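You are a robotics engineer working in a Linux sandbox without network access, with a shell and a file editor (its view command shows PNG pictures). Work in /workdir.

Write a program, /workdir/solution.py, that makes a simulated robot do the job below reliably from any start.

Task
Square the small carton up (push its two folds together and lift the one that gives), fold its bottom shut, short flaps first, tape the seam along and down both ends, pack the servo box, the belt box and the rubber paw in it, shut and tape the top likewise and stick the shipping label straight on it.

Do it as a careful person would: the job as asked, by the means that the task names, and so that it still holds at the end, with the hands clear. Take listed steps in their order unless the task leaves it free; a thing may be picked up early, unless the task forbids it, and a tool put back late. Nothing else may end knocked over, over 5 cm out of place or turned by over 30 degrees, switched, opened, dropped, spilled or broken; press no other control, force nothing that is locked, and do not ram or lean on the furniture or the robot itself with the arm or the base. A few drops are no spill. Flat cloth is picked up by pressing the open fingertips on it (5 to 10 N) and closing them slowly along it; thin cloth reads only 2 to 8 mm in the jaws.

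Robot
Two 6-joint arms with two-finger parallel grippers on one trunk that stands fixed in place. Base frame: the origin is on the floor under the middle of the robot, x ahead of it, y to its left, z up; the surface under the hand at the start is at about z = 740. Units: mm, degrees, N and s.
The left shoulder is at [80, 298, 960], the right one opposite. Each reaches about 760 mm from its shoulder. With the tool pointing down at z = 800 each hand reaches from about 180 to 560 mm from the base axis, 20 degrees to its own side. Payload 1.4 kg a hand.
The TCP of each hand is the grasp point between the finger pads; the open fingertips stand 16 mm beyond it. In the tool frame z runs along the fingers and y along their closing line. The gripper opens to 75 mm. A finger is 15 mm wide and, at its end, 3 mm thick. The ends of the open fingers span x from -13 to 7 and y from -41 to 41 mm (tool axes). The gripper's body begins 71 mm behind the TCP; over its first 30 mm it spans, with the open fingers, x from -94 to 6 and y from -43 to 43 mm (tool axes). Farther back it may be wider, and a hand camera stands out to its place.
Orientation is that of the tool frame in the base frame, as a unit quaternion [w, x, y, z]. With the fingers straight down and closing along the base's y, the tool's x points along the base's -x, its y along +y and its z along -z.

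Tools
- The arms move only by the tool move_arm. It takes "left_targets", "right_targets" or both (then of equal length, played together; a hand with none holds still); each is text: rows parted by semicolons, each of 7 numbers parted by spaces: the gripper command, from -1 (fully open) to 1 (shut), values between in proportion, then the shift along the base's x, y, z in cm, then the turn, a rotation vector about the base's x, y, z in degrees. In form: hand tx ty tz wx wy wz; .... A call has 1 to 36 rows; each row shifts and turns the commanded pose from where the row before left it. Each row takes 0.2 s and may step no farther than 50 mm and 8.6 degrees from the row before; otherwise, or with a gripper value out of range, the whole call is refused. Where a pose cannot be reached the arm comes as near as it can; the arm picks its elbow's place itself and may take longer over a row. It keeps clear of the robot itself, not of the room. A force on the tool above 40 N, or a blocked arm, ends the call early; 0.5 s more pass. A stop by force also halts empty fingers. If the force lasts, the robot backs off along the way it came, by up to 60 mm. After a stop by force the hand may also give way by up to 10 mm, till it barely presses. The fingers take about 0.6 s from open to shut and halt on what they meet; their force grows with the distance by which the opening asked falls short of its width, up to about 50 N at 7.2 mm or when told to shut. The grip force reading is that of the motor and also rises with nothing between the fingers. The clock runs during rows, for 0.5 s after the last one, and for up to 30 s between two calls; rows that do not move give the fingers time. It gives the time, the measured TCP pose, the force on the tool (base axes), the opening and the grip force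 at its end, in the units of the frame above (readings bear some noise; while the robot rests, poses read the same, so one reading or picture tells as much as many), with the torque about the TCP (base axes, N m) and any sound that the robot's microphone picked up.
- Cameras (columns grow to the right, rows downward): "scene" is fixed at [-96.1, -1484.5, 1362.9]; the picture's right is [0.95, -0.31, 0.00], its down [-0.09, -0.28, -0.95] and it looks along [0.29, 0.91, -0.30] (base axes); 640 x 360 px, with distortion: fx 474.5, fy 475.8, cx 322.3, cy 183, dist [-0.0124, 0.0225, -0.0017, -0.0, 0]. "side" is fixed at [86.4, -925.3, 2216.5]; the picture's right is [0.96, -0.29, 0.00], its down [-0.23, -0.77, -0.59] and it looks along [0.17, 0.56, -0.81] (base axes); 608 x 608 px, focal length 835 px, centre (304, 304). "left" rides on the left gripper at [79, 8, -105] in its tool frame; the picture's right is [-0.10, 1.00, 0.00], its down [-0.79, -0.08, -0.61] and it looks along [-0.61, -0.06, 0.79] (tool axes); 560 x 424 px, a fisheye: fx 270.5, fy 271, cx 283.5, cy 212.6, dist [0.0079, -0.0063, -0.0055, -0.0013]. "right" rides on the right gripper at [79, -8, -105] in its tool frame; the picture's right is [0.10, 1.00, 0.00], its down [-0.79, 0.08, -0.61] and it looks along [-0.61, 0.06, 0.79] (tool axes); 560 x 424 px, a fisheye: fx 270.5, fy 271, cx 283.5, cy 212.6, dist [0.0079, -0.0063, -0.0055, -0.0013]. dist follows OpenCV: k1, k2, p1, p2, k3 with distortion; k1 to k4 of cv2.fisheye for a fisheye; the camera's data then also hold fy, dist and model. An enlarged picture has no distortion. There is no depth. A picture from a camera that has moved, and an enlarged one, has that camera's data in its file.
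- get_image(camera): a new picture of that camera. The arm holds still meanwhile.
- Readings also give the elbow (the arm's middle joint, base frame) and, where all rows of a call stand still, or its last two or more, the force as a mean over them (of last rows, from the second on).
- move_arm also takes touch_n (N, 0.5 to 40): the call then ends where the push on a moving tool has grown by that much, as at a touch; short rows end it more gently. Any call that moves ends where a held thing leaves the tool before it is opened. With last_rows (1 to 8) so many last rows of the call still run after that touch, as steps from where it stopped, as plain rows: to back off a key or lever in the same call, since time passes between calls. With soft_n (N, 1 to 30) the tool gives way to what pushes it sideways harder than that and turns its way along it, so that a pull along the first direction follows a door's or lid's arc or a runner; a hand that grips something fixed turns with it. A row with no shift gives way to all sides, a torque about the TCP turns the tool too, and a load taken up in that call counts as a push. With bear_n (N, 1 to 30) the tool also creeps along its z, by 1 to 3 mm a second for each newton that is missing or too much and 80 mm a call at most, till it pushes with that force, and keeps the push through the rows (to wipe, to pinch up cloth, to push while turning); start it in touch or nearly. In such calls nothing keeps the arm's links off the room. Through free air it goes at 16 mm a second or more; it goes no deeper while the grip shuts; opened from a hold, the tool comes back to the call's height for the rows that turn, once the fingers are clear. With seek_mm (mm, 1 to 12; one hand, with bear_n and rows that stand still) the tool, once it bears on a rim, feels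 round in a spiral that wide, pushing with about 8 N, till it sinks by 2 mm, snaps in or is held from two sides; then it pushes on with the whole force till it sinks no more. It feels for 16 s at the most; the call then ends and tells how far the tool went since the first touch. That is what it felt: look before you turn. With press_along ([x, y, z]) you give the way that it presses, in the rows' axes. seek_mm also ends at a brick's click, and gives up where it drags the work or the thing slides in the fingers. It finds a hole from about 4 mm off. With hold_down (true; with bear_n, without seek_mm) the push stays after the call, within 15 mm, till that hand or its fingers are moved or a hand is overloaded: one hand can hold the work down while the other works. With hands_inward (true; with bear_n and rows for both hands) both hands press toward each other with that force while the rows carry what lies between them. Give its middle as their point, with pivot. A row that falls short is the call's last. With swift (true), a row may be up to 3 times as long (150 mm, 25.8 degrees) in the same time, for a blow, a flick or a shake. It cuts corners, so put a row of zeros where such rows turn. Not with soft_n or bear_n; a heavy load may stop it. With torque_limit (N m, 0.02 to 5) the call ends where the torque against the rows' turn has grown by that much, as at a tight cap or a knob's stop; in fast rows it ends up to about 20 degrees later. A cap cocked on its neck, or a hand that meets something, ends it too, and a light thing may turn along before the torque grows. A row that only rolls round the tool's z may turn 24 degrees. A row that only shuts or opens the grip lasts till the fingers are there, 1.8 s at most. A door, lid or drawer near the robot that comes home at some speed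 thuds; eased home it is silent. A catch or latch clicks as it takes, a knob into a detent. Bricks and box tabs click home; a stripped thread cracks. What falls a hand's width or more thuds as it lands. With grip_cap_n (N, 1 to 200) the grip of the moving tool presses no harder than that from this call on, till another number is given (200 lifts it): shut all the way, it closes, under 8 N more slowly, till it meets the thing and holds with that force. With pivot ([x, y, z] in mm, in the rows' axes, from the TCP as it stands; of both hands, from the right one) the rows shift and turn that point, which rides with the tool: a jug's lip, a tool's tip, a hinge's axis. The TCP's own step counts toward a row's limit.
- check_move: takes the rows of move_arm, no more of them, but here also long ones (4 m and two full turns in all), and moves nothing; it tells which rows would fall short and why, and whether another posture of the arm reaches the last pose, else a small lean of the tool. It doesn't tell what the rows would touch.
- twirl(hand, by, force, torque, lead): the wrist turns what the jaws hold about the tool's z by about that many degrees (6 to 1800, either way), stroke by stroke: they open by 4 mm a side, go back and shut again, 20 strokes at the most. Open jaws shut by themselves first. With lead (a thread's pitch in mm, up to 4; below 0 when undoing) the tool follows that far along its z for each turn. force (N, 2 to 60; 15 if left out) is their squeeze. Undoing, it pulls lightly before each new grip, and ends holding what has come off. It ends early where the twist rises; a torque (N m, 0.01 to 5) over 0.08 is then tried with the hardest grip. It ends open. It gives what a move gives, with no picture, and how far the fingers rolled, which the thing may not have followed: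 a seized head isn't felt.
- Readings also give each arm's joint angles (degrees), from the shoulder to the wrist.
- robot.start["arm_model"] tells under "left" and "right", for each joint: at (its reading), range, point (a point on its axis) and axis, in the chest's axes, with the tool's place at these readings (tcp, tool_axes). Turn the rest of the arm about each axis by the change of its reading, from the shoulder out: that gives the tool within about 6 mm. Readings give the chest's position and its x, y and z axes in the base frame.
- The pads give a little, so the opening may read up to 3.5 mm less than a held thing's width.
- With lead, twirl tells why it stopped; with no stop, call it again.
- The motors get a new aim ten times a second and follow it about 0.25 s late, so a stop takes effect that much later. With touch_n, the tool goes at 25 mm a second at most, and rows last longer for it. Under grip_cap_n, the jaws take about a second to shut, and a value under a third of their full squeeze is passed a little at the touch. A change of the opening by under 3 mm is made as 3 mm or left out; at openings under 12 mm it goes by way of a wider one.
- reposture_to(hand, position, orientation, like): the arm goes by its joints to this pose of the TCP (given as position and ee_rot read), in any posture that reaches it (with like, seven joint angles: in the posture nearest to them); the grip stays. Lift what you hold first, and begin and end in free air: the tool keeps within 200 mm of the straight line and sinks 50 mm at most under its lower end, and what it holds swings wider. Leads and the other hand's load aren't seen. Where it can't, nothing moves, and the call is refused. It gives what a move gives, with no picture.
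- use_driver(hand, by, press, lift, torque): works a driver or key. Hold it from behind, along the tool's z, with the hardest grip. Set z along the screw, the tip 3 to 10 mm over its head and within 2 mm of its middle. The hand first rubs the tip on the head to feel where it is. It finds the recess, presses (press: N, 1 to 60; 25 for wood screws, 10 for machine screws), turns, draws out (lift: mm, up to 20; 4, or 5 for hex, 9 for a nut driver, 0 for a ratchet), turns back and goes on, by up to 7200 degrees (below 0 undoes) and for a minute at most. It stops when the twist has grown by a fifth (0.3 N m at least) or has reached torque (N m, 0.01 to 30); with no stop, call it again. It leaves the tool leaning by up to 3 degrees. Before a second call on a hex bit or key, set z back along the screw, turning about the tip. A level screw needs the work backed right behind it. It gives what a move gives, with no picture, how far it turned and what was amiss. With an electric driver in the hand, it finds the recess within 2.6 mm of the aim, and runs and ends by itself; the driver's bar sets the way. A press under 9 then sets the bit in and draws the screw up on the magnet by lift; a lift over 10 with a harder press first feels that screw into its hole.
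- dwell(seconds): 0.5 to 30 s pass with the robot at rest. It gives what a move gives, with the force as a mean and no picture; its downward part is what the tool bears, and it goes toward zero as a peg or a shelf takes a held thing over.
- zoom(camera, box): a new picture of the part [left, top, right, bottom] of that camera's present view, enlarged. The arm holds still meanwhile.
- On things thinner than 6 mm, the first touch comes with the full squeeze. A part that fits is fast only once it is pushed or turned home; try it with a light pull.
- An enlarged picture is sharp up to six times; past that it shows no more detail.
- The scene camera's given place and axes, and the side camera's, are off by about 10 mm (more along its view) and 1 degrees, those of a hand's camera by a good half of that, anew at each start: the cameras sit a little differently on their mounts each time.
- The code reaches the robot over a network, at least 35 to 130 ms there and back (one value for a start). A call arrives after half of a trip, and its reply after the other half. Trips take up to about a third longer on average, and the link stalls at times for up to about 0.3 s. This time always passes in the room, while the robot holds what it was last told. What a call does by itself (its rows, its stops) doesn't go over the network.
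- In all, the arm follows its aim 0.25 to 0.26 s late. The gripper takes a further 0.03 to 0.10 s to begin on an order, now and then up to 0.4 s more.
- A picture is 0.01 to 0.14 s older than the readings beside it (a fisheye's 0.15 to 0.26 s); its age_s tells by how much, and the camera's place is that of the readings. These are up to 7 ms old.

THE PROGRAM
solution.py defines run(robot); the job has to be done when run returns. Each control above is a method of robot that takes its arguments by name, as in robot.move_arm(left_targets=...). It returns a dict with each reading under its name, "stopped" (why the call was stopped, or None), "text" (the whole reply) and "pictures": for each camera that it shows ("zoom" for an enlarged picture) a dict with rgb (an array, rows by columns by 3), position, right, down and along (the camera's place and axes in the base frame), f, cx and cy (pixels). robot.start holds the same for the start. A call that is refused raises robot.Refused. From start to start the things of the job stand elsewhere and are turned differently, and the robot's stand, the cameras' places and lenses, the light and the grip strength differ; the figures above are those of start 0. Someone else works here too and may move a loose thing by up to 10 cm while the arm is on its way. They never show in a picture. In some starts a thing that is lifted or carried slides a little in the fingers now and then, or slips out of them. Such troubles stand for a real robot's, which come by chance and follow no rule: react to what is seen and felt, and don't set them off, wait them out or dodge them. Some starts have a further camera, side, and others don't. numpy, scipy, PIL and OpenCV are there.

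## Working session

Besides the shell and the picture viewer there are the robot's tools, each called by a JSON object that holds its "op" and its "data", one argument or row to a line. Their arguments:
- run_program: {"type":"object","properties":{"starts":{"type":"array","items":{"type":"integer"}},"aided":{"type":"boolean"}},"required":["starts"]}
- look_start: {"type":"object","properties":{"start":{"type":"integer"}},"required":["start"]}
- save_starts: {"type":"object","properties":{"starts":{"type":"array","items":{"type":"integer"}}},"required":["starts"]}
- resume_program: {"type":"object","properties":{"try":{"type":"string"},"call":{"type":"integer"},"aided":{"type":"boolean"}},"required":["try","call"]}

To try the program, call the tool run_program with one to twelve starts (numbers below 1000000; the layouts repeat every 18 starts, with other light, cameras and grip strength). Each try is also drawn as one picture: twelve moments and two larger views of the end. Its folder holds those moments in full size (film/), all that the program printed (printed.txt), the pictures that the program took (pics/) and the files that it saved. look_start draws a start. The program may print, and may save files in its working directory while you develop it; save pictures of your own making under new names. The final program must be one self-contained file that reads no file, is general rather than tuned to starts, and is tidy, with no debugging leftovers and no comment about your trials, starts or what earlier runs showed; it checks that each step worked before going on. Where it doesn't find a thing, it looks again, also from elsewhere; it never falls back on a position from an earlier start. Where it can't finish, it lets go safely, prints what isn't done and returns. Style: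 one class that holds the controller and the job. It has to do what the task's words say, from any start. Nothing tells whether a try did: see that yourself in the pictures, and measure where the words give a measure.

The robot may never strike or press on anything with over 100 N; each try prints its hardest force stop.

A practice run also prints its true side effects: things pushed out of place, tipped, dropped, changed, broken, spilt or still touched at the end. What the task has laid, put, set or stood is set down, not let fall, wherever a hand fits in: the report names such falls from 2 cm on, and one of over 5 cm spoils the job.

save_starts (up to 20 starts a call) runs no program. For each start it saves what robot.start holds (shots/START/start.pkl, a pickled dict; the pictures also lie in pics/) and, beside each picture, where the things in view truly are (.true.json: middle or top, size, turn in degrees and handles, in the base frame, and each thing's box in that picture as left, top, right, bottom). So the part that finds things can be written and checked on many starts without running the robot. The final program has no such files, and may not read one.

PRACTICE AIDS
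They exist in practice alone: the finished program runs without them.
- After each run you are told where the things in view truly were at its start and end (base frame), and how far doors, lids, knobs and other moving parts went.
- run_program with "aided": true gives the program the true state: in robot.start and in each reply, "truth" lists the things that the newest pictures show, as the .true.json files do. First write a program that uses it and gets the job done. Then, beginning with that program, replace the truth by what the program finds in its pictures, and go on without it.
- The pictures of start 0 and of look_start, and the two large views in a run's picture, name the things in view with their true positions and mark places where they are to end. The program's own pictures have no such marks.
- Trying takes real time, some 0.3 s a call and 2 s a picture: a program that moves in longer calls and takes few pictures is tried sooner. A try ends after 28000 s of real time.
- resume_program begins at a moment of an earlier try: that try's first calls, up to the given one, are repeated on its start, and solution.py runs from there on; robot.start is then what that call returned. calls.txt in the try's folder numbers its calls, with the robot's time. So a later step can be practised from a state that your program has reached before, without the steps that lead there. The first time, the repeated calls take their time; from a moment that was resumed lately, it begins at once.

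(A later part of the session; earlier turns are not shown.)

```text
truly, at the start (base frame, mm): small carton middle [496.0, 32.0, 742.0], turned -106.0 degrees; servo box middle [446.0, 312.0, 764.0], turned 87.0 degrees; small carton inside top [456.0, 43.0, 818.0], turned -106.0 degrees; belt box middle [369.0, 371.0, 761.0], turned 82.0 degrees; rubber paw middle [454.0, 415.0, 764.0], turned -96.0 degrees; shipping label middle [601.0, 333.0, 815.0], turned -114.0 degrees; small carton back bottom flap middle [372.0, -88.0, 751.0], turned to 0.0 degrees (shut 90.0, open 0.0); small carton front bottom flap middle [413.0, 56.0, 742.0], turned to 0.0 degrees (shut 90.0, open 0.0); small carton left bottom flap middle [427.0, 88.0, 748.0], turned to 0.0 degrees (shut 90.0, open 0.0); small carton right bottom flap middle [366.0, -123.0, 744.0], turned to -0.0 degrees (shut 90.0, open 0.0); order board middle [413.0, 367.0, 744.0], turned 84.0 degrees; small carton back wall middle [455.0, -112.0, 751.0], turned to 178.0 degrees (shut 90.0, open 0.0); small carton left wall middle [506.0, 65.0, 748.0], turned to 2.0 degrees (shut 90.0, open 0.0); small carton back top flap middle [538.0, -136.0, 751.0], turned to 0.0 degrees (shut 90.0, open 0.0); small carton front top flap middle [579.0, 8.0, 742.0], turned to 0.0 degrees (shut 90.0, open 0.0); small carton left top flap middle [585.0, 42.0, 748.0], turned to 0.0 degrees (shut 90.0, open 0.0)
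truly, at the end (base frame, mm): small carton middle [488.0, -7.0, 790.0], turned -47.0 degrees; servo box middle [412.0, -81.0, 759.0], turned 137.0 degrees; small carton inside top [433.0, -60.0, 748.0], turned -47.0 degrees; belt box middle [457.0, -35.0, 760.0], turned 134.0 degrees; rubber paw middle [415.0, -76.0, 792.0], turned -78.0 degrees; shipping label middle [413.0, -82.0, 840.0], turned -136.0 degrees; small carton front top flap middle [461.0, -33.0, 838.0], turned to 90.5 degrees (shut 90.0, open 0.0); small carton left top flap middle [385.0, -7.0, 828.0], turned to 99.3 degrees (shut 90.0, open 0.0); small carton back top flap middle [409.0, -91.0, 838.0], turned to 90.2 degrees (shut 90.0, open 0.0); small carton right top flap middle [485.0, -117.0, 830.0], turned to 96.8 degrees (shut 90.0, open 0.0); small carton left wall middle [358.0, 19.0, 790.0], turned to 87.4 degrees (shut 90.0, open 0.0); small carton back wall middle [382.0, -117.0, 790.0], turned to 92.6 degrees (shut 90.0, open 0.0); red tape gun middle [490.0, -357.0, 769.0], turned 8.0 degrees; small carton left bottom flap middle [385.0, -7.0, 745.0], turned to 89.7 degrees (shut 90.0, open 0.0); small carton right wall middle [512.0, -143.0, 790.0], turned to 87.4 degrees (shut 90.0, open 0.0); small carton front bottom flap middle [461.0, -33.0, 742.0], turned to 90.0 degrees (shut 90.0, open 0.0)
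truly, parts that move: small carton back bottom flap turns from 90 (shut) to 0 (open) degrees: 0 at the start, -13.2 to 90.5 on the way, 90 at the end; small carton front bottom flap turns from 90 (shut) to 0 (open) degrees: 0 at the start, -20.5 to 90.6 on the way, 90 at the end; small carton left bottom flap turns from 90 (shut) to 0 (open) degrees: 0 at the start, 0 to 170.1 on the way, 89.7 at the end; small carton right bottom flap turns from 90 (shut) to 0 (open) degrees: -0 at the start, -2.1 to 168.5 on the way, 89.7 at the end; small carton back wall turns from 90 (shut) to 0 (open) degrees: 178 at the start, 45 to 178 on the way, 92.6 at the end; small carton left wall turns from 90 (shut) to 0 (open) degrees: 2 at the start, 2 to 135 on the way, 87.4 at the end; small carton back top flap turns from 90 (shut) to 0 (open) degrees: 0 at the start, -22 to 90.5 on the way, 90.2 at the end; small carton front top flap turns from 90 (shut) to 0 (open) degrees: 0 at the start, -17.3 to 90.6 on the way, 90.5 at the end
The carton is packed, taped and labelled.

start 126: the program ran to its end; ended at 1753 s after 805 calls; force stops 0; side effects: none; picture: runs/092_start126/film.png
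truly, at the start (base frame, mm): small carton middle [419.0, -71.0, 742.0], turned -84.0 degrees; servo box middle [389.0, 237.0, 764.0], turned 114.0 degrees; small carton inside top [378.0, -75.0, 818.0], turned -84.0 degrees; belt box middle [294.0, 255.0, 761.0], turned 109.0 degrees; rubber paw middle [349.0, 333.0, 764.0], turned -69.0 degrees; shipping label middle [541.0, 209.0, 815.0], turned -98.0 degrees; small carton left bottom flap middle [334.0, -44.0, 748.0], turned to 0.0 degrees (shut 90.0, open 0.0); small carton front bottom flap middle [333.0, -80.0, 742.0], turned to 0.0 degrees (shut 90.0, open 0.0); small carton left wall middle [416.0, -36.0, 748.0], turned to 2.0 degrees (shut 90.0, open 0.0); order board middle [335.0, 271.0, 744.0], turned 111.0 degrees; small carton back bottom flap middle [348.0, -229.0, 751.0], turned to 0.0 degrees (shut 90.0, open 0.0); small carton left top flap middle [498.0, -28.0, 748.0], turned to 0.0 degrees (shut 90.0, open 0.0); small carton front top flap middle [505.0, -63.0, 742.0], turned to 0.0 degrees (shut 90.0, open 0.0); small carton back wall middle [434.0, -220.0, 751.0], turned to 178.0 degrees (shut 90.0, open 0.0); small carton right bottom flap middle [356.0, -263.0, 744.0], turned to -0.0 degrees (shut 90.0, open 0.0); label feeder middle [567.0, 205.0, 777.0], turned -98.0 degrees
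truly, at the end (base frame, mm): small carton middle [476.0, -15.0, 790.0], turned -45.0 degrees; servo box middle [409.0, -92.0, 759.0], turned -42.0 degrees; small carton inside top [421.0, -69.0, 748.0], turned -45.0 degrees; belt box middle [450.0, -44.0, 760.0], turned -44.0 degrees; shipping label middle [405.0, -95.0, 840.0], turned -135.0 degrees; small carton left top flap middle [372.0, -18.0, 828.0], turned to 98.7 degrees (shut 90.0, open 0.0); small carton front top flap middle [449.0, -42.0, 838.0], turned to 90.5 degrees (shut 90.0, open 0.0); small carton back top flap middle [398.0, -101.0, 838.0], turned to 90.2 degrees (shut 90.0, open 0.0); small carton right top flap middle [474.0, -125.0, 830.0], turned to 95.7 degrees (shut 90.0, open 0.0); small carton left wall middle [345.0, 8.0, 790.0], turned to 87.4 degrees (shut 90.0, open 0.0); small carton back wall middle [371.0, -128.0, 790.0], turned to 92.6 degrees (shut 90.0, open 0.0); small carton left bottom flap middle [373.0, -18.0, 745.0], turned to 89.7 degrees (shut 90.0, open 0.0); red tape gun middle [396.0, -499.0, 769.0], turned 8.0 degrees; small carton front bottom flap middle [449.0, -42.0, 742.0], turned to 90.0 degrees (shut 90.0, open 0.0); small carton back bottom flap middle [398.0, -101.0, 742.0], turned to 90.0 degrees (shut 90.0, open 0.0); small carton right wall middle [502.0, -151.0, 790.0], turned to 87.4 degrees (shut 90.0, open 0.0)
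truly, parts that move: small carton left bottom flap turns from 90 (shut) to 0 (open) degrees: 0 at the start, 0 to 170 on the way, 89.7 at the end; small carton front bottom flap turns from 90 (shut) to 0 (open) degrees: 0 at the start, -20.5 to 90.6 on the way, 90 at the end; small carton left wall turns from 90 (shut) to 0 (open) degrees: 2 at the start, 2 to 135 on the way, 87.4 at the end; small carton back bottom flap turns from 90 (shut) to 0 (open) degrees: 0 at the start, -14.3 to 90.6 on the way, 90 at the end; small carton left top flap turns from 90 (shut) to 0 (open) degrees: 0 at the start, 0 to 169.1 on the way, 98.7 at the end; small carton front top flap turns from 90 (shut) to 0 (open) degrees: 0 at the start, -16.2 to 90.5 on the way, 90.5 at the end; small carton back wall turns from 90 (shut) to 0 (open) degrees: 178 at the start, 45 to 178 on the way, 92.6 at the end; small carton right bottom flap turns from 90 (shut) to 0 (open) degrees: -0 at the start, -1.5 to 169.6 on the way, 89.7 at the end
The carton is packed, taped and labelled.

start 127: the program ran to its end; ended at 1879 s after 827 calls; force stops 0; side effects: none; picture: runs/092_start127/film.png
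truly, at the start (base frame, mm): small carton middle [496.0, -90.0, 742.0], turned -97.0 degrees; servo box middle [398.0, 124.0, 764.0], turned 80.0 degrees; small carton inside top [454.0, -85.0, 818.0], turned -97.0 degrees; belt box middle [330.0, 193.0, 761.0], turned 75.0 degrees; rubber paw middle [419.0, 226.0, 764.0], turned -103.0 degrees; shipping label middle [556.0, 227.0, 815.0], turned -91.0 degrees; order board middle [373.0, 183.0, 744.0], turned 77.0 degrees; small carton front bottom flap middle [410.0, -80.0, 742.0], turned to 0.0 degrees (shut 90.0, open 0.0); small carton left bottom flap middle [418.0, -45.0, 748.0], turned to 0.0 degrees (shut 90.0, open 0.0); small carton back bottom flap middle [391.0, -228.0, 751.0], turned to 0.0 degrees (shut 90.0, open 0.0); small carton right bottom flap middle [391.0, -264.0, 744.0], turned to -0.0 degrees (shut 90.0, open 0.0); label feeder middle [582.0, 227.0, 777.0], turned -91.0 degrees; small carton left wall middle [500.0, -56.0, 748.0], turned to 2.0 degrees (shut 90.0, open 0.0); small carton back wall middle [477.0, -239.0, 751.0], turned to 178.0 degrees (shut 90.0, open 0.0); small carton right wall middle [472.0, -274.0, 744.0], turned to 2.0 degrees (shut 90.0, open 0.0); small carton left top flap middle [582.0, -66.0, 748.0], turned to 0.0 degrees (shut 90.0, open 0.0)
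truly, at the end (base frame, mm): small carton middle [496.0, -49.0, 790.0], turned -46.0 degrees; servo box middle [423.0, -121.0, 759.0], turned 137.0 degrees; small carton inside top [442.0, -103.0, 748.0], turned -46.0 degrees; belt box middle [468.0, -81.0, 760.0], turned -46.0 degrees; rubber paw middle [428.0, -119.0, 792.0], turned 145.0 degrees; shipping label middle [422.0, -128.0, 840.0], turned -135.0 degrees; small carton front top flap middle [469.0, -76.0, 838.0], turned to 90.1 degrees (shut 90.0, open 0.0); small carton left top flap middle [393.0, -51.0, 828.0], turned to 98.8 degrees (shut 90.0, open 0.0); small carton back top flap middle [419.0, -134.0, 838.0], turned to 90.2 degrees (shut 90.0, open 0.0); small carton right top flap middle [495.0, -159.0, 830.0], turned to 96.9 degrees (shut 90.0, open 0.0); small carton left wall middle [365.0, -25.0, 790.0], turned to 87.4 degrees (shut 90.0, open 0.0); small carton back wall middle [391.0, -161.0, 790.0], turned to 92.6 degrees (shut 90.0, open 0.0); red tape gun middle [476.0, -437.0, 769.0], turned 5.0 degrees; small carton left bottom flap middle [393.0, -51.0, 745.0], turned to 89.7 degrees (shut 90.0, open 0.0); small carton front bottom flap middle [469.0, -76.0, 742.0], turned to 90.0 degrees (shut 90.0, open 0.0); small carton right wall middle [522.0, -185.0, 790.0], turned to 87.4 degrees (shut 90.0, open 0.0)
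truly, parts that move: small carton front bottom flap turns from 90 (shut) to 0 (open) degrees: 0 at the start, -20.6 to 90.6 on the way, 90 at the end; small carton left bottom flap turns from 90 (shut) to 0 (open) degrees: 0 at the start, 0 to 169.6 on the way, 89.7 at the end; small carton back bottom flap turns from 90 (shut) to 0 (open) degrees: 0 at the start, -13.4 to 90.5 on the way, 90 at the end; small carton right bottom flap turns from 90 (shut) to 0 (open) degrees: -0 at the start, -2.1 to 169.5 on the way, 89.7 at the end; small carton left wall turns from 90 (shut) to 0 (open) degrees: 2 at the start, 2 to 135 on the way, 87.4 at the end; small carton back wall turns from 90 (shut) to 0 (open) degrees: 178 at the start, 45 to 178 on the way, 92.6 at the end; small carton right wall turns from 90 (shut) to 0 (open) degrees: 2 at the start, 2 to 135 on the way, 87.4 at the end; small carton left top flap turns from 90 (shut) to 0 (open) degrees: 0 at the start, 0 to 168.2 on the way, 98.8 at the end
The carton is packed, taped and labelled.

start 128: the program ran to its end; ended at 1909 s after 854 calls; force stops 0; side effects: none; picture: runs/092_start128/film.png
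truly, at the start (base frame, mm): small carton middle [511.0, -93.0, 742.0], turned -179.0 degrees; servo box middle [440.0, 171.0, 764.0], turned 150.0 degrees; small carton inside top [510.0, -51.0, 818.0], turned -179.0 degrees; belt box middle [352.0, 130.0, 761.0], turned 145.0 degrees; rubber paw middle [352.0, 226.0, 764.0], turned -33.0 degrees; shipping label middle [552.0, 205.0, 815.0], turned -90.0 degrees; small carton right bottom flap middle [324.0, -15.0, 744.0], turned to -0.0 degrees (shut 90.0, open 0.0); small carton right wall middle [326.0, -98.0, 744.0], turned to 2.0 degrees (shut 90.0, open 0.0); small carton back bottom flap middle [359.0, -10.0, 751.0], turned to 0.0 degrees (shut 90.0, open 0.0); small carton back wall middle [361.0, -97.0, 751.0], turned to 178.0 degrees (shut 90.0, open 0.0); small carton right top flap middle [328.0, -180.0, 744.0], turned to -0.0 degrees (shut 90.0, open 0.0); small carton back top flap middle [363.0, -183.0, 751.0], turned to 0.0 degrees (shut 90.0, open 0.0); shop rag middle [83.0, 772.0, 961.0], its own corners [[193.0, 658.0, 961.0], [199.0, 876.0, 961.0], [-21.0, 882.0, 961.0], [-27.0, 664.0, 961.0]], 100% lying open; order board middle [376.0, 167.0, 744.0], turned 147.0 degrees; small carton front bottom flap middle [509.0, -7.0, 742.0], turned to 0.0 degrees (shut 90.0, open 0.0); small carton left bottom flap middle [544.0, -10.0, 748.0], turned to 0.0 degrees (shut 90.0, open 0.0)
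truly, at the end (base frame, mm): small carton middle [487.0, -66.0, 790.0], turned -48.0 degrees; servo box middle [416.0, -139.0, 759.0], turned -45.0 degrees; small carton inside top [430.0, -118.0, 748.0], turned -48.0 degrees; belt box middle [461.0, -99.0, 760.0], turned -50.0 degrees; rubber paw middle [415.0, -138.0, 792.0], turned -150.0 degrees; shipping label middle [412.0, -141.0, 840.0], turned -138.0 degrees; small carton front top flap middle [459.0, -92.0, 838.0], turned to 90.4 degrees (shut 90.0, open 0.0); small carton left top flap middle [384.0, -64.0, 828.0], turned to 98.7 degrees (shut 90.0, open 0.0); small carton back top flap middle [406.0, -149.0, 838.0], turned to 90.3 degrees (shut 90.0, open 0.0); small carton left wall middle [357.0, -38.0, 790.0], turned to 87.4 degrees (shut 90.0, open 0.0); small carton right top flap middle [481.0, -176.0, 828.0], turned to 98.6 degrees (shut 90.0, open 0.0); small carton back wall middle [378.0, -174.0, 790.0], turned to 92.6 degrees (shut 90.0, open 0.0); red tape gun middle [464.0, -454.0, 769.0], turned 0.0 degrees; small carton left bottom flap middle [384.0, -65.0, 745.0], turned to 89.7 degrees (shut 90.0, open 0.0); small carton front bottom flap middle [459.0, -92.0, 742.0], turned to 90.0 degrees (shut 90.0, open 0.0); small carton right wall middle [508.0, -203.0, 790.0], turned to 87.4 degrees (shut 90.0, open 0.0)
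truly, parts that move: small carton right bottom flap turns from 90 (shut) to 0 (open) degrees: -0 at the start, -3.9 to 170.9 on the way, 89.7 at the end; small carton right wall turns from 90 (shut) to 0 (open) degrees: 2 at the start, 2 to 97.6 on the way, 87.4 at the end; small carton back bottom flap turns from 90 (shut) to 0 (open) degrees: 0 at the start, -14.9 to 90.6 on the way, 90 at the end; small carton back wall turns from 90 (shut) to 0 (open) degrees: 178 at the start, 45 to 178 on the way, 92.6 at the end; small carton right top flap turns from 90 (shut) to 0 (open) degrees: -0 at the start, -2.2 to 169.4 on the way, 98.6 at the end; small carton back top flap turns from 90 (shut) to 0 (open) degrees: 0 at the start, -19.2 to 90.6 on the way, 90.3 at the end; small carton front bottom flap turns from 90 (shut) to 0 (open) degrees: 0 at the start, -20.1 to 90.5 on the way, 90 at the end; small carton left bottom flap turns from 90 (shut) to 0 (open) degrees: 0 at the start, 0 to 167.3 on the way, 89.7 at the end
The carton is packed, taped and labelled.

start 129: the program ran to its end; ended at 2228 s after 906 calls; force stops 0; side effects: none; picture: runs/092_start129/film.png
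truly, at the start (base frame, mm): small carton middle [519.0, -22.0, 742.0], turned -100.0 degrees; servo box middle [503.0, 239.0, 764.0], turned 174.0 degrees; small carton inside top [477.0, -15.0, 818.0], turned -100.0 degrees; belt box middle [438.0, 167.0, 761.0], turned 169.0 degrees; rubber paw middle [400.0, 254.0, 764.0], turned -9.0 degrees; shipping label middle [602.0, 255.0, 815.0], turned -90.0 degrees; order board middle [445.0, 210.0, 744.0], turned 171.0 degrees; small carton back bottom flap middle [407.0, -155.0, 751.0], turned to 0.0 degrees (shut 90.0, open 0.0); small carton front bottom flap middle [434.0, -7.0, 742.0], turned to 0.0 degrees (shut 90.0, open 0.0); small carton left bottom flap middle [444.0, 27.0, 748.0], turned to 0.0 degrees (shut 90.0, open 0.0); small carton right bottom flap middle [405.0, -190.0, 744.0], turned to -0.0 degrees (shut 90.0, open 0.0); small carton back wall middle [492.0, -170.0, 751.0], turned to 178.0 degrees (shut 90.0, open 0.0); small carton left wall middle [525.0, 12.0, 748.0], turned to 2.0 degrees (shut 90.0, open 0.0); small carton right wall middle [486.0, -205.0, 744.0], turned to 2.0 degrees (shut 90.0, open 0.0); label feeder middle [628.0, 255.0, 777.0], turned -90.0 degrees; small carton back top flap middle [577.0, -185.0, 751.0], turned to 0.0 degrees (shut 90.0, open 0.0)
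truly, at the end (base frame, mm): small carton middle [491.0, -11.0, 790.0], turned -45.0 degrees; servo box middle [421.0, -89.0, 759.0], turned -43.0 degrees; small carton inside top [436.0, -65.0, 748.0], turned -45.0 degrees; belt box middle [461.0, -42.0, 760.0], turned -46.0 degrees; rubber paw middle [424.0, -85.0, 792.0], turned -131.0 degrees; shipping label middle [415.0, -86.0, 840.0], turned -133.0 degrees; small carton front top flap middle [464.0, -38.0, 838.0], turned to 90.5 degrees (shut 90.0, open 0.0); small carton left top flap middle [388.0, -14.0, 828.0], turned to 99.1 degrees (shut 90.0, open 0.0); small carton back top flap middle [413.0, -97.0, 838.0], turned to 90.2 degrees (shut 90.0, open 0.0); small carton right top flap middle [490.0, -121.0, 829.0], turned to 98.5 degrees (shut 90.0, open 0.0); small carton left wall middle [360.0, 12.0, 790.0], turned to 87.4 degrees (shut 90.0, open 0.0); small carton back wall middle [386.0, -124.0, 790.0], turned to 92.6 degrees (shut 90.0, open 0.0); small carton left bottom flap middle [388.0, -14.0, 745.0], turned to 89.7 degrees (shut 90.0, open 0.0); red tape gun middle [509.0, -445.0, 769.0], turned 5.0 degrees; small carton front bottom flap middle [464.0, -38.0, 742.0], turned to 90.0 degrees (shut 90.0, open 0.0); small carton right wall middle [517.0, -147.0, 790.0], turned to 87.4 degrees (shut 90.0, open 0.0)
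truly, parts that move: small carton back bottom flap turns from 90 (shut) to 0 (open) degrees: 0 at the start, -13.2 to 90.5 on the way, 90 at the end; small carton front bottom flap turns from 90 (shut) to 0 (open) degrees: 0 at the start, -20.7 to 90.6 on the way, 90 at the end; small carton left bottom flap turns from 90 (shut) to 0 (open) degrees: 0 at the start, 0 to 168.8 on the way, 89.7 at the end; small carton right bottom flap turns from 90 (shut) to 0 (open) degrees: -0 at the start, -1.4 to 165.8 on the way, 89.7 at the end; small carton back wall turns from 90 (shut) to 0 (open) degrees: 178 at the start, 45 to 178 on the way, 92.6 at the end; small carton left wall turns from 90 (shut) to 0 (open) degrees: 2 at the start, 2 to 135.1 on the way, 87.4 at the end; small carton right wall turns from 90 (shut) to 0 (open) degrees: 2 at the start, 2 to 135.1 on the way, 87.4 at the end; small carton back top flap turns from 90 (shut) to 0 (open) degrees: 0 at the start, -19 to 90.6 on the way, 90.2 at the end
The carton is packed, taped and labelled.
```

View /workdir/runs/092_start120/film.png

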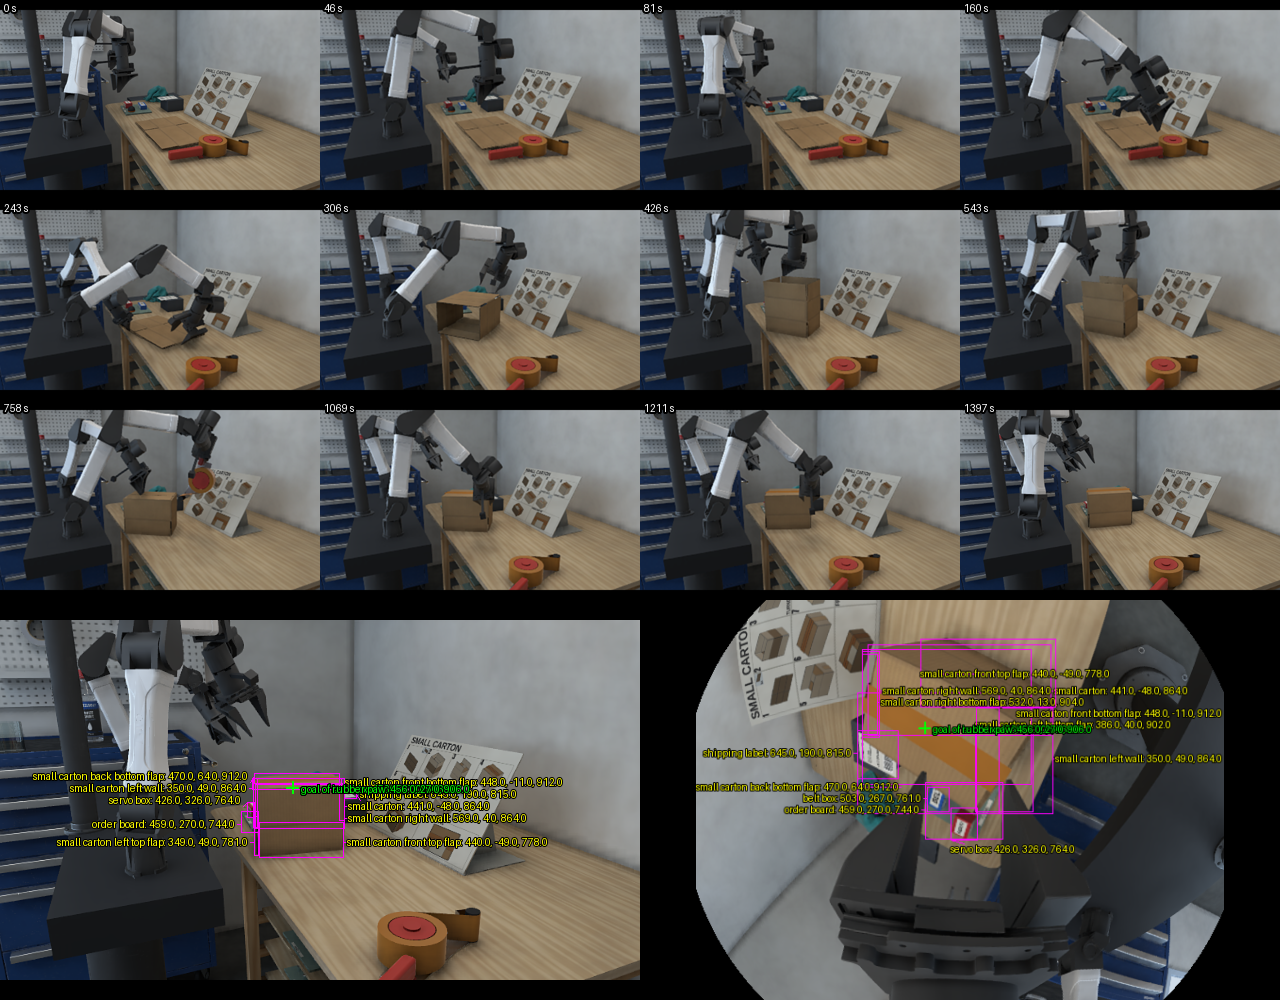

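```bash
cd /workdir && ls runs/092_start120 && ls runs/092_start120/pics | wc -l && cat src/e_see.py
```

```text
calls.txt
film
film.png
pics
printed.txt
solution.py
172
    def climb(self, score, guess, spread, rounds, first=100):
        """Search around a guess for the numbers with the best score, narrowing in on the best of each round."""
        scatter = np.diag(np.square(spread))
        for size in [first] + [100] * (rounds - 1):
            tries = self.random.multivariate_normal(guess, scatter, size, check_valid='ignore')
            best = tries[np.argsort(-score(tries))[:12]]
            if size > 100:
                guess, scatter = best[0], scatter * (30 / size) ** (2 / 3)
                continue
            scatter = 0.55 * scatter + 0.45 * (best - guess).T @ (best - guess) / len(best)
            guess = best.mean(0)
        return guess

    def colours(self, views, test):
        return [cv2.GaussianBlur(np.where(view.clear > 0, test(view.tint - self.wood[view.hand]), 0).astype(np.float32),
                                 (0, 0), 2) for view in views]

    def fine_fit(self, views, shape, guess, spread):
        """Where, near a guess, a shape's edges lie on the views' edges, and how well from 0 to 1."""
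        found, spread = guess, np.array(spread, float)
        for blur, share in ((4, 1), (2, 0.4), (1, 0.15)):
            score = edge_score(views, blurred_edges(views, blur), shape, found)[0]
            found = self.climb(lambda tries: np.log(score(tries) + 1e-6)
                               - 0.003 * np.square((tries - guess) / (spread + 1e-6)).sum(-1), found, share * spread, 8)
        return found, score(found[None])[0]

    def table_tints(self, views):
        """Learn the table's tint in each camera, and return the table top as all views agree on it."""
        cells = stack(MAP_X[:, None], MAP_Y, TABLE)
        layers = []
        for hand in HANDS:
            seen = []
            for view in (view for view in views if view.hand == hand):
                uv = project(view, cells)
                steep = (sample(view.clear, uv) == 255) & (unit(view.p - cells)[..., 2] > 0.4)
                seen.append(np.ma.array(sample(view.tint, uv), mask=np.repeat(~steep[..., None], 3, -1)))
            tints = np.ma.median(np.ma.array(seen), 0)[:, :, 1:].compressed().reshape(-1, 2)
            warm = tints[tints.sum(1) > np.percentile(tints.sum(1), 40)]
            self.wood[hand] = np.r_[0, np.median(warm, 0)]
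            for _ in range(8):
                self.wood[hand][1:] = tints[norm(tints - self.wood[hand][1:]) < 0.05].mean(0)
            layers += [layer - self.wood[hand] for layer in seen]
        return np.ma.median(np.ma.array(layers), 0).filled(-1)

    def map_table(self, tints):
        """From the table's tints, map how far each place is from its near and right edges and from what stands on it."""
        cells = stack(MAP_X[:, None], MAP_Y, TABLE)
        bare = (norm(tints[..., 1:]) < 0.09) | (looks_card(tints) > 0) & (tints[..., 1] > -0.5)

        def inside(corner, points):
            return local(on_table(*corner), points)[..., :2].min(-1)

        def cover(corners):
            return np.array([(np.clip(inside(corner, cells[::2, ::2]), -5, 5) * (bare[::2, ::2] - 0.4)).sum()
                             for corner in corners])
        self.edge_room = inside(self.climb(cover, vec(270, -650, 0), [60, 80, 4], 10), cells).astype(np.float32)
        gun = cdist(cells.reshape(-1, 3), at(gun_frame(*self.gun), *GUN_SPHERES[:, :2].T, 0)) < GUN_SPHERES[:, 3] + 45
        things = (self.edge_room > 15) & ~bare & ~gun.any(1).reshape(bare.shape)
        things = cv2.morphologyEx(things.astype(np.uint8), cv2.MORPH_OPEN, np.ones((3, 3)))
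        self.free_room = distances(1 - things) - distances(things)

    def find_leaflet(self, points):
        """The leaflet that leans behind the work, as a box: the plane on which most of the raised features lie."""
        points = points[(points[:, 2] > TABLE + 35) & (points[:, 2] < TABLE + 280) & (np.abs(points[:, 0] - 750) < 250)]
        turns = grid(np.arange(-40, 41), np.arange(25, 48))
        normals = mix(-heading(turns[:, 0]), Z, turns[:, 1])
        depths = np.sort(normals @ points.T, axis=1)
        counts = np.array([np.searchsorted(row, row + 6) - np.arange(len(row)) for row in depths])
        best, first = np.unravel_index(counts.argmax(), counts.shape)
        R = axes(normals[best], Y)
        on_it = (points @ R)[np.abs(points @ normals[best] - depths[best, first] - 3) < 4]
        low, high = np.percentile(on_it[:, 0], (3, 97))
        return Box(R @ vec((low + high) / 2, np.median(on_it[:, 1]), np.median(on_it[:, 2]) - 50), R,
                   vec((high - low) / 2 + 70, 230, 50))

    def scan_flaps(self, views, shape, numbers, expected):
        """Try each flap at every angle. One that is covered, or that the views say little about, stays as expected."""
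        maps = blurred_edges(views, 1.5)

        def evidence(guess):
            score, count = edge_score(views, maps, shape, guess)
            return count * (score(guess[None])[0] - 0.13) - np.minimum(np.abs(guess[4:] - expected) / 6, 3).sum()
        for flap in LONG + SHORT:
            if flap in SHORT and numbers[-2:].min() > 75:
                break
            angles = np.arange(-70 if flap in LONG else -25, 111, 5)
            tries = np.tile(numbers, (1 + len(angles), 1))
            tries[1:, 4 + flap] = angles
            numbers = max(tries, key=evidence)
        return numbers

    def fit_parts(self, views, carton):
        """The carton as it fits best near a guess, and its score, which is low if any one view disagrees."""
        shape, guess = carton_shape(carton), carton_numbers(carton)
        for _ in range(3):
            found, score = self.fine_fit(views, shape, guess, leeway(carton))
            guess = found if carton.lying or carton.taped else self.scan_flaps(views, shape, found, carton.flaps)
            if np.abs(guess - found).max() < 8:
                break
        each = [edge_score([view], blurred_edges([view], 1), shape, found) for view in views]
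        return (Carton(*found[:4], found[4:], *carton[5:]),
                min([score] + [1.5 * own(found[None])[0] for own, count in each if count > 60]))

    def search_carton(self, views, brown, carton, reach):
        """The carton at the best of several likely places, about `reach` around a guess."""
        shape, guess, spread = carton_shape(carton), carton_numbers(carton), leeway(carton) * (np.arange(8) < 4)
        edges, colour = edge_score(views, blurred_edges(views, 4), shape, guess)[0], colour_score(views, brown, shape, guess)
        tries = guess + self.random.normal(size=(reach // 4, 500, 8)) * spread * np.r_[np.full(3, reach / 12), np.full(5, 1.8)]
        scores = np.concatenate([edges(batch) * np.maximum(colour(batch), 0) ** 2 for batch in tries])
        seeds = distinct(np.concatenate(tries)[np.argsort(-scores)[:200]], (20, 20, 9, 9))
        fits = [self.fine_fit(views, shape, seed, spread) for seed in seeds[:2 + reach // 12]]
        return Carton(*max(fits, key=lambda fit: fit[1])[0][:4], *carton[4:])

    def fit_carton(self, views, search=True):
        """Fit the carton to views: as expected, around that, far around, and as last seen. Returns the score."""
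        brown = self.colours(views, looks_brown)
        for view, image in zip(views, brown):
            view.edges = {0: np.array(edge_maps(view)) * cv2.dilate(np.float32(image > 0), np.ones((7, 7)))}
        found, score = self.fit_parts(views, self.carton)
        for guess, reach, enough in ((self.carton, 20, 0.33), (self.carton, 60, 0.25), (self.last_seen or self.carton, 60, 0.23)):
            if search and score < enough:
                other = self.search_carton(views, brown, guess, reach)
                if norm((carton_numbers(other) - carton_numbers(found))[:4]) > 5:
                    other, other_score = self.fit_parts(views, other)
                    found, score = (other, other_score) if other_score > (1 + reach / 500) * score else (found, score)
        if score > SURE:
            self.carton = self.last_seen = found
        return score

    def see_carton(self):
        """Look at the carton from two sides with the free hands, and from others if that leaves doubt. Returns the views."""
        box = carton_box(self.carton)
        target = at(box, 0, 0, 0.4 * box.half[2])
        for swing, distance in ((0, 380), (30, 420), (-25, 440), (10, 400)):
            if self.busy['left']:
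                views = [self.look('right', target, bearing + swing / 2, 52, distance) for bearing in (-140, -88)]
            else:
                for hand in HANDS:
                    self.face(hand, target, SIDE[hand] * (swing - 132), 55, distance)
                views = [self.picture(hand) for hand in HANDS]
            if self.fit_carton(views) > SURE:
                return views
        raise RuntimeError('the carton is not to be seen')

    def see_tape(self):
        """Look whether tape runs along the seam of the shut carton and down both of its end walls."""
        self.carton = self.carton._replace(flaps=np.full(4, 90.0), taped=True)
        views = self.see_carton()
        along = np.max([tape_shown(view, self.carton, np.linspace(-100, 100, 9)) for view in views], 0)
        if not self.carton.taped or along.sum() < 7:
            self.carton = self.carton._replace(taped=False)
            self.fit_carton(views)
        self.sealed = self.carton.taped and self.see_tab('left', (180, 205)) and self.see_tab('right', (-50, -35))

    def see_tab(self, hand, bearings):
        """Tell whether the tape runs down the end wall on a hand's side."""
        frame, runs = square_frame(self.carton), SIDE[hand] * (LENGTH / 2 + CARD + vec(22, 34))
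        wall = at(frame, SIDE[hand] * LENGTH / 2, 0, top_of(self.carton) - 20)
        for bearing in bearings:
            view = self.look(hand, wall, yaw_of(frame) + bearing, 40, 260)
            if any(tape_shown(view, carton, runs).all() for carton in (self.carton, self.fit_parts([view], self.carton)[0])):
                return True
        return False

    def spot(self, view, thing, near, within):
        """Note where a view shows a thing that lies near a point and at its height, and tell whether it does."""
        length, width, height = thing.size
        best, base = 1.2, near[2]
        for size in [thing.size] + [(length, height, width)] * (thing.corners is block_corners and height > 0):
            fits = blobs_like(view, thing, size, base, view.tint - self.wood[view.hand])
            quality = np.maximum(1 - fits[:, 3] / 3.5, 0) * (norm(fits[:, :2] - near[:2]) < within)
            votes = ((cdist(fits[:, :2], fits[:, :2]) < 8) @ quality + quality) * (1 if size == thing.size else 0.7)
            if votes.max() > best:
                best, (x, y, yaw, _) = votes.max(), fits[votes.argmax()]
                self.sights[thing.name] = Sight(vec(x, y, base), spin(Z, yaw), size)
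        return best > 1.2

    def see_thing(self, thing, base, places):
        """Look for a thing where it should be, and then at the given places."""
        known = [self.sights[thing.name].p] if thing.name in self.sights else []
        for number, place in enumerate(2 * known + [vec(x, y, base) for x, y in places]):
            if self.spot(self.look('left', place, 150 + 70 * (number % 2), 80, 350), thing, place, 200):
                return
        raise RuntimeError(f'the {thing.name} is not to be seen')

    def see_label(self):
        self.see_thing(LABEL, FEEDER, [(560, 240), (600, 320), (540, 160)])

    def label_on_feeder(self, near):
        """The label's frame as the left camera sees it from close by, or None if it does not lie there."""
        view = self.picture('left')
        (x, y, _, height), score = self.fine_fit([view], standing(LABEL_SHEET),
                                                 np.r_[near.p[:2], yaw_of(near), near.p[2] - TABLE], [7, 7, 1, 7])
        frame = Pose(vec(x, y, TABLE + height), near.R)
        on_it, beside = (np.median(sample(view.tint, project(view, at(frame, *grid((0, 15, 30, 45), across, 0).T)))[:, 0])
                         for across in ((-25, 0, 25), (46, 52)))
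        return frame if score > 0.35 and on_it > beside + 0.4 else None

    def redness(self, views, roll):
        """A function that tells for rows of x, y and yaw how well the gun's red parts lie on red, from -1 to 1."""
        red_parts = blocks(*GUN_RED[:1] if roll else GUN_RED)
        return colour_score(views, self.colours(views, looks_red), resting(red_parts, roll), ZERO)

    def gun_guesses(self, views, roll):
        """Places at which the gun, rolled so far, would have its handle on something red."""
        handle = at(gun_frame(0, 0, 0, roll), *HANDLE)
        points = np.vstack([on_level(view, np.argwhere(red > 0.5)[:, ::-1], handle[2])
                            for view, red in zip(views, self.colours(views, looks_red))])
        yaws = self.random.uniform(-180, 180, 4000)
        points = self.random.choice([HOIST[:3], *points[norm(points[:, :2] - (450, -350)) < 450]], len(yaws))
        tries = np.c_[(points - spin(Z, yaws) @ handle)[:, :2], yaws]
        tries = tries[np.argsort(-self.redness(views, roll)(tries))[:150]]
        return [np.r_[guess, roll] for guess in distinct(tries, (15, 15, 10))[:8]]

    def gun_evidence(self, views, guess):
        """How much speaks for the gun near a guess, and its place."""
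        shape = resting(GUN, guess[3])
        found, score = self.fine_fit(views, shape, guess[:3], [10, 10, 4])
        count = edge_score(views, blurred_edges(views, 1), shape, found)[1]
        return count * (score - 0.12) * (self.redness(views, guess[3])(found[None])[0] > 0), np.r_[found, guess[3]]

    def fit_gun(self, views, guesses):
        """Fit the gun to views from the best of some guesses, and tell whether it is there."""
        evidence, found = max((self.gun_evidence(views, guess) for guess in guesses), key=lambda fit: fit[0])
        if evidence > 5:
            self.gun = found
        return evidence > 5

    def search_gun(self, views):
        return self.fit_gun(views, [self.gun, *[guess for roll in (0, -90, 90) for guess in self.gun_guesses(views, roll)]])

    def see_gun(self):
        """Look for the gun where it should be, and else all over the table. If it has moved, look twice."""
        for y in (None, -480, -250, -20):
            if y is None or self.search_gun([self.look('right', vec(470, y, TABLE), 180, 70, 420)]):
                views = []
                for bearing in (180, 110, -110):
                    expected = self.gun
                    views.append(self.look('right', at(gun_frame(*self.gun), 0, 0, 30), bearing, 72, 370))
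                    if not self.search_gun(views):
                        break
                    if gun_gap(self.gun, expected) < 30:
                        return
        raise RuntimeError('the tape gun is not to be seen')

    def gun_in_hand(self, held):
        """Where the gun really sits in the jaws, from the hand's own camera."""
        view, tool, hub = self.picture('right', show_load=True), self.pose('right'), at(held, *HUB + 26 * Z)

        def slipped(guess):
            R = spin(Y, guess[..., 2])
            return Pose(hub + stack(guess[..., 0], 0, guess[..., 1]) + R @ (held.p - hub), R @ held.R)

        def shape(guess):
            pose = slipped(guess)
            return placed(GUN, tool.p + pose.p @ tool.R.T, tool.R @ pose.R)
        found, score = max((self.fine_fit([view], shape, seed, [7, 7, 1.5]) for seed in grid((-10, 5), (0, 15, 30), 0)),
                           key=lambda fit: fit[1])
        if score < 0.3 or norm(found[:2]) > 20:
            raise RuntimeError('the tape gun has slid in the jaws')
        return slipped(found)
```

```bash
cd /workdir && ls runs/092_start120/pics | grep png | tail -45 | tr '\n' ' '; echo; sed -n 340,440p runs/092_start120/calls.txt | cut -c1-150; cat mont.py; cat m.sh
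```

```text
234_right.png 259_left.png 260_right.png 276_left.png 277_right.png 298_left.png 299_right.png 320_left.png 321_right.png 332_right.png 334_right.png 336_right.png 347_right.png 398_right.png 401_left.png 402_right.png 404_left.png 406_right.png 423_left.png 424_right.png 445_left.png 446_right.png 458_left.png 459_right.png 470_left.png 471_right.png 483_left.png 484_right.png 495_left.png 496_right.png 508_left.png 509_right.png 513_right.png 516_left.png 517_right.png 529_left.png 530_right.png 541_left.png 542_right.png 554_left.png 555_right.png 566_left.png 567_right.png 580_left.png 581_right.png 
340 822.6 s move_arm
341 824.0 s move_arm
342 826.9 s move_arm
343 831.2 s move_arm
344 833.5 s move_arm
345 841.6 s move_arm
346 844.3 s move_arm
347 845.8 s move_arm
348 846.6 s move_arm
349 850.9 s move_arm
350 853.0 s move_arm
351 854.3 s move_arm
352 856.7 s move_arm
353 859.4 s move_arm
354 859.6 s get_image
355 868.6 s move_arm
356 873.7 s move_arm
357 873.9 s get_image
358 874.1 s get_image
359 879.8 s move_arm
360 880.0 s get_image
361 885.5 s move_arm
362 885.7 s get_image
363 891.1 s move_arm
364 899.1 s move_arm
365 900.9 s move_arm
366 902.6 s move_arm
367 903.5 s move_arm
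368 906.2 s move_arm
369 907.1 s move_arm
370 908.2 s move_arm
371 909.4 s move_arm
372 910.3 s move_arm
373 911.2 s move_arm
374 912.8 s move_arm
375 914.1 s move_arm
376 917.3 s move_arm
377 922.6 s move_arm
378 922.7 s get_image
379 922.9 s get_image
380 936.6 s move_arm
381 940.5 s move_arm
382 944.2 s move_arm
383 945.8 s move_arm
384 946.7 s move_arm
385 949.6 s move_arm
386 951.0 s move_arm
387 952.7 s move_arm
388 954.4 s move_arm
389 955.6 s move_arm
390 957.1 s move_arm
391 958.9 s move_arm
392 960.5 s move_arm
393 962.0 s move_arm
394 963.3 s move_arm
395 964.9 s move_arm
396 966.1 s move_arm
397 968.8 s move_arm
398 974.2 s move_arm
399 974.3 s get_image
400 974.5 s get_image
401 1002.1 s move_arm
402 1004.0 s move_arm
403 1004.8 s move_arm
404 1006.3 s move_arm
405 1007.1 s move_arm
406 1008.4 s move_arm
407 1009.5 s move_arm
408 1010.9 s move_arm
409 1012.6 s move_arm
410 1019.6 s move_arm
411 1019.7 s get_image
412 1019.9 s get_image
413 1034.5 s move_arm
414 1036.3 s move_arm
415 1037.2 s move_arm
416 1038.7 s move_arm
417 1039.6 s move_arm
418 1040.8 s move_arm
419 1041.9 s move_arm
420 1043.4 s move_arm
421 1044.7 s move_arm
422 1051.3 s move_arm
423 1051.5 s get_image
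424 1051.7 s get_image
425 1068.9 s move_arm
426 1070.8 s move_arm
427 1071.7 s move_arm
428 1073.1 s move_arm
429 1074.0 s move_arm
430 1075.0 s move_arm
431 1076.3 s move_arm
432 1077.8 s move_arm
433 1079.3 s move_arm
434 1084.3 s move_arm
435 1084.5 s get_image
436 1084.7 s get_image
437 1106.0 s move_arm
438 1107.8 s move_arm
439 1108.7 s move_arm
440 1110.2 s move_arm
import sys, cv2, numpy as np
def mont(files, out, cols=3, w=None, labels=None):
    ims=[]
    for i,f in enumerate(files):
        im=cv2.imread(f) if isinstance(f,str) else f.copy()
        if im is None: continue
        if w: im=cv2.resize(im,(w,int(im.shape[0]*w/im.shape[1])),interpolation=cv2.INTER_AREA if w<im.shape[1] else cv2.INTER_CUBIC)
        lab=labels[i] if labels else (f[-30:] if isinstance(f,str) else str(i))
        cv2.putText(im,lab,(4,14),0,0.45,(0,0,0),3);cv2.putText(im,lab,(4,14),0,0.45,(0,255,255),1)
        ims.append(im)
    H=max(i.shape[0] for i in ims);W=max(i.shape[1] for i in ims)
    rows=(len(ims)+cols-1)//cols
    o=np.zeros((rows*H,cols*W,3),np.uint8)
    for k,im in enumerate(ims):
        o[k//cols*H:k//cols*H+im.shape[0],k%cols*W:k%cols*W+im.shape[1]]=im
    cv2.imwrite(out,o)
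if __name__=='__main__':
    mont(sys.argv[4:],sys.argv[1],int(sys.argv[2]),int(sys.argv[3]) or None)
#!/bin/bash
# m.sh cols width glob...  : montage from the newest run
cd /workdir/runs/$(ls -t /workdir/runs | head -1); c=$1; w=$2; shift 2; python3 /workdir/mont.py /workdir/v/a.png $c $w $(eval ls $@)
```

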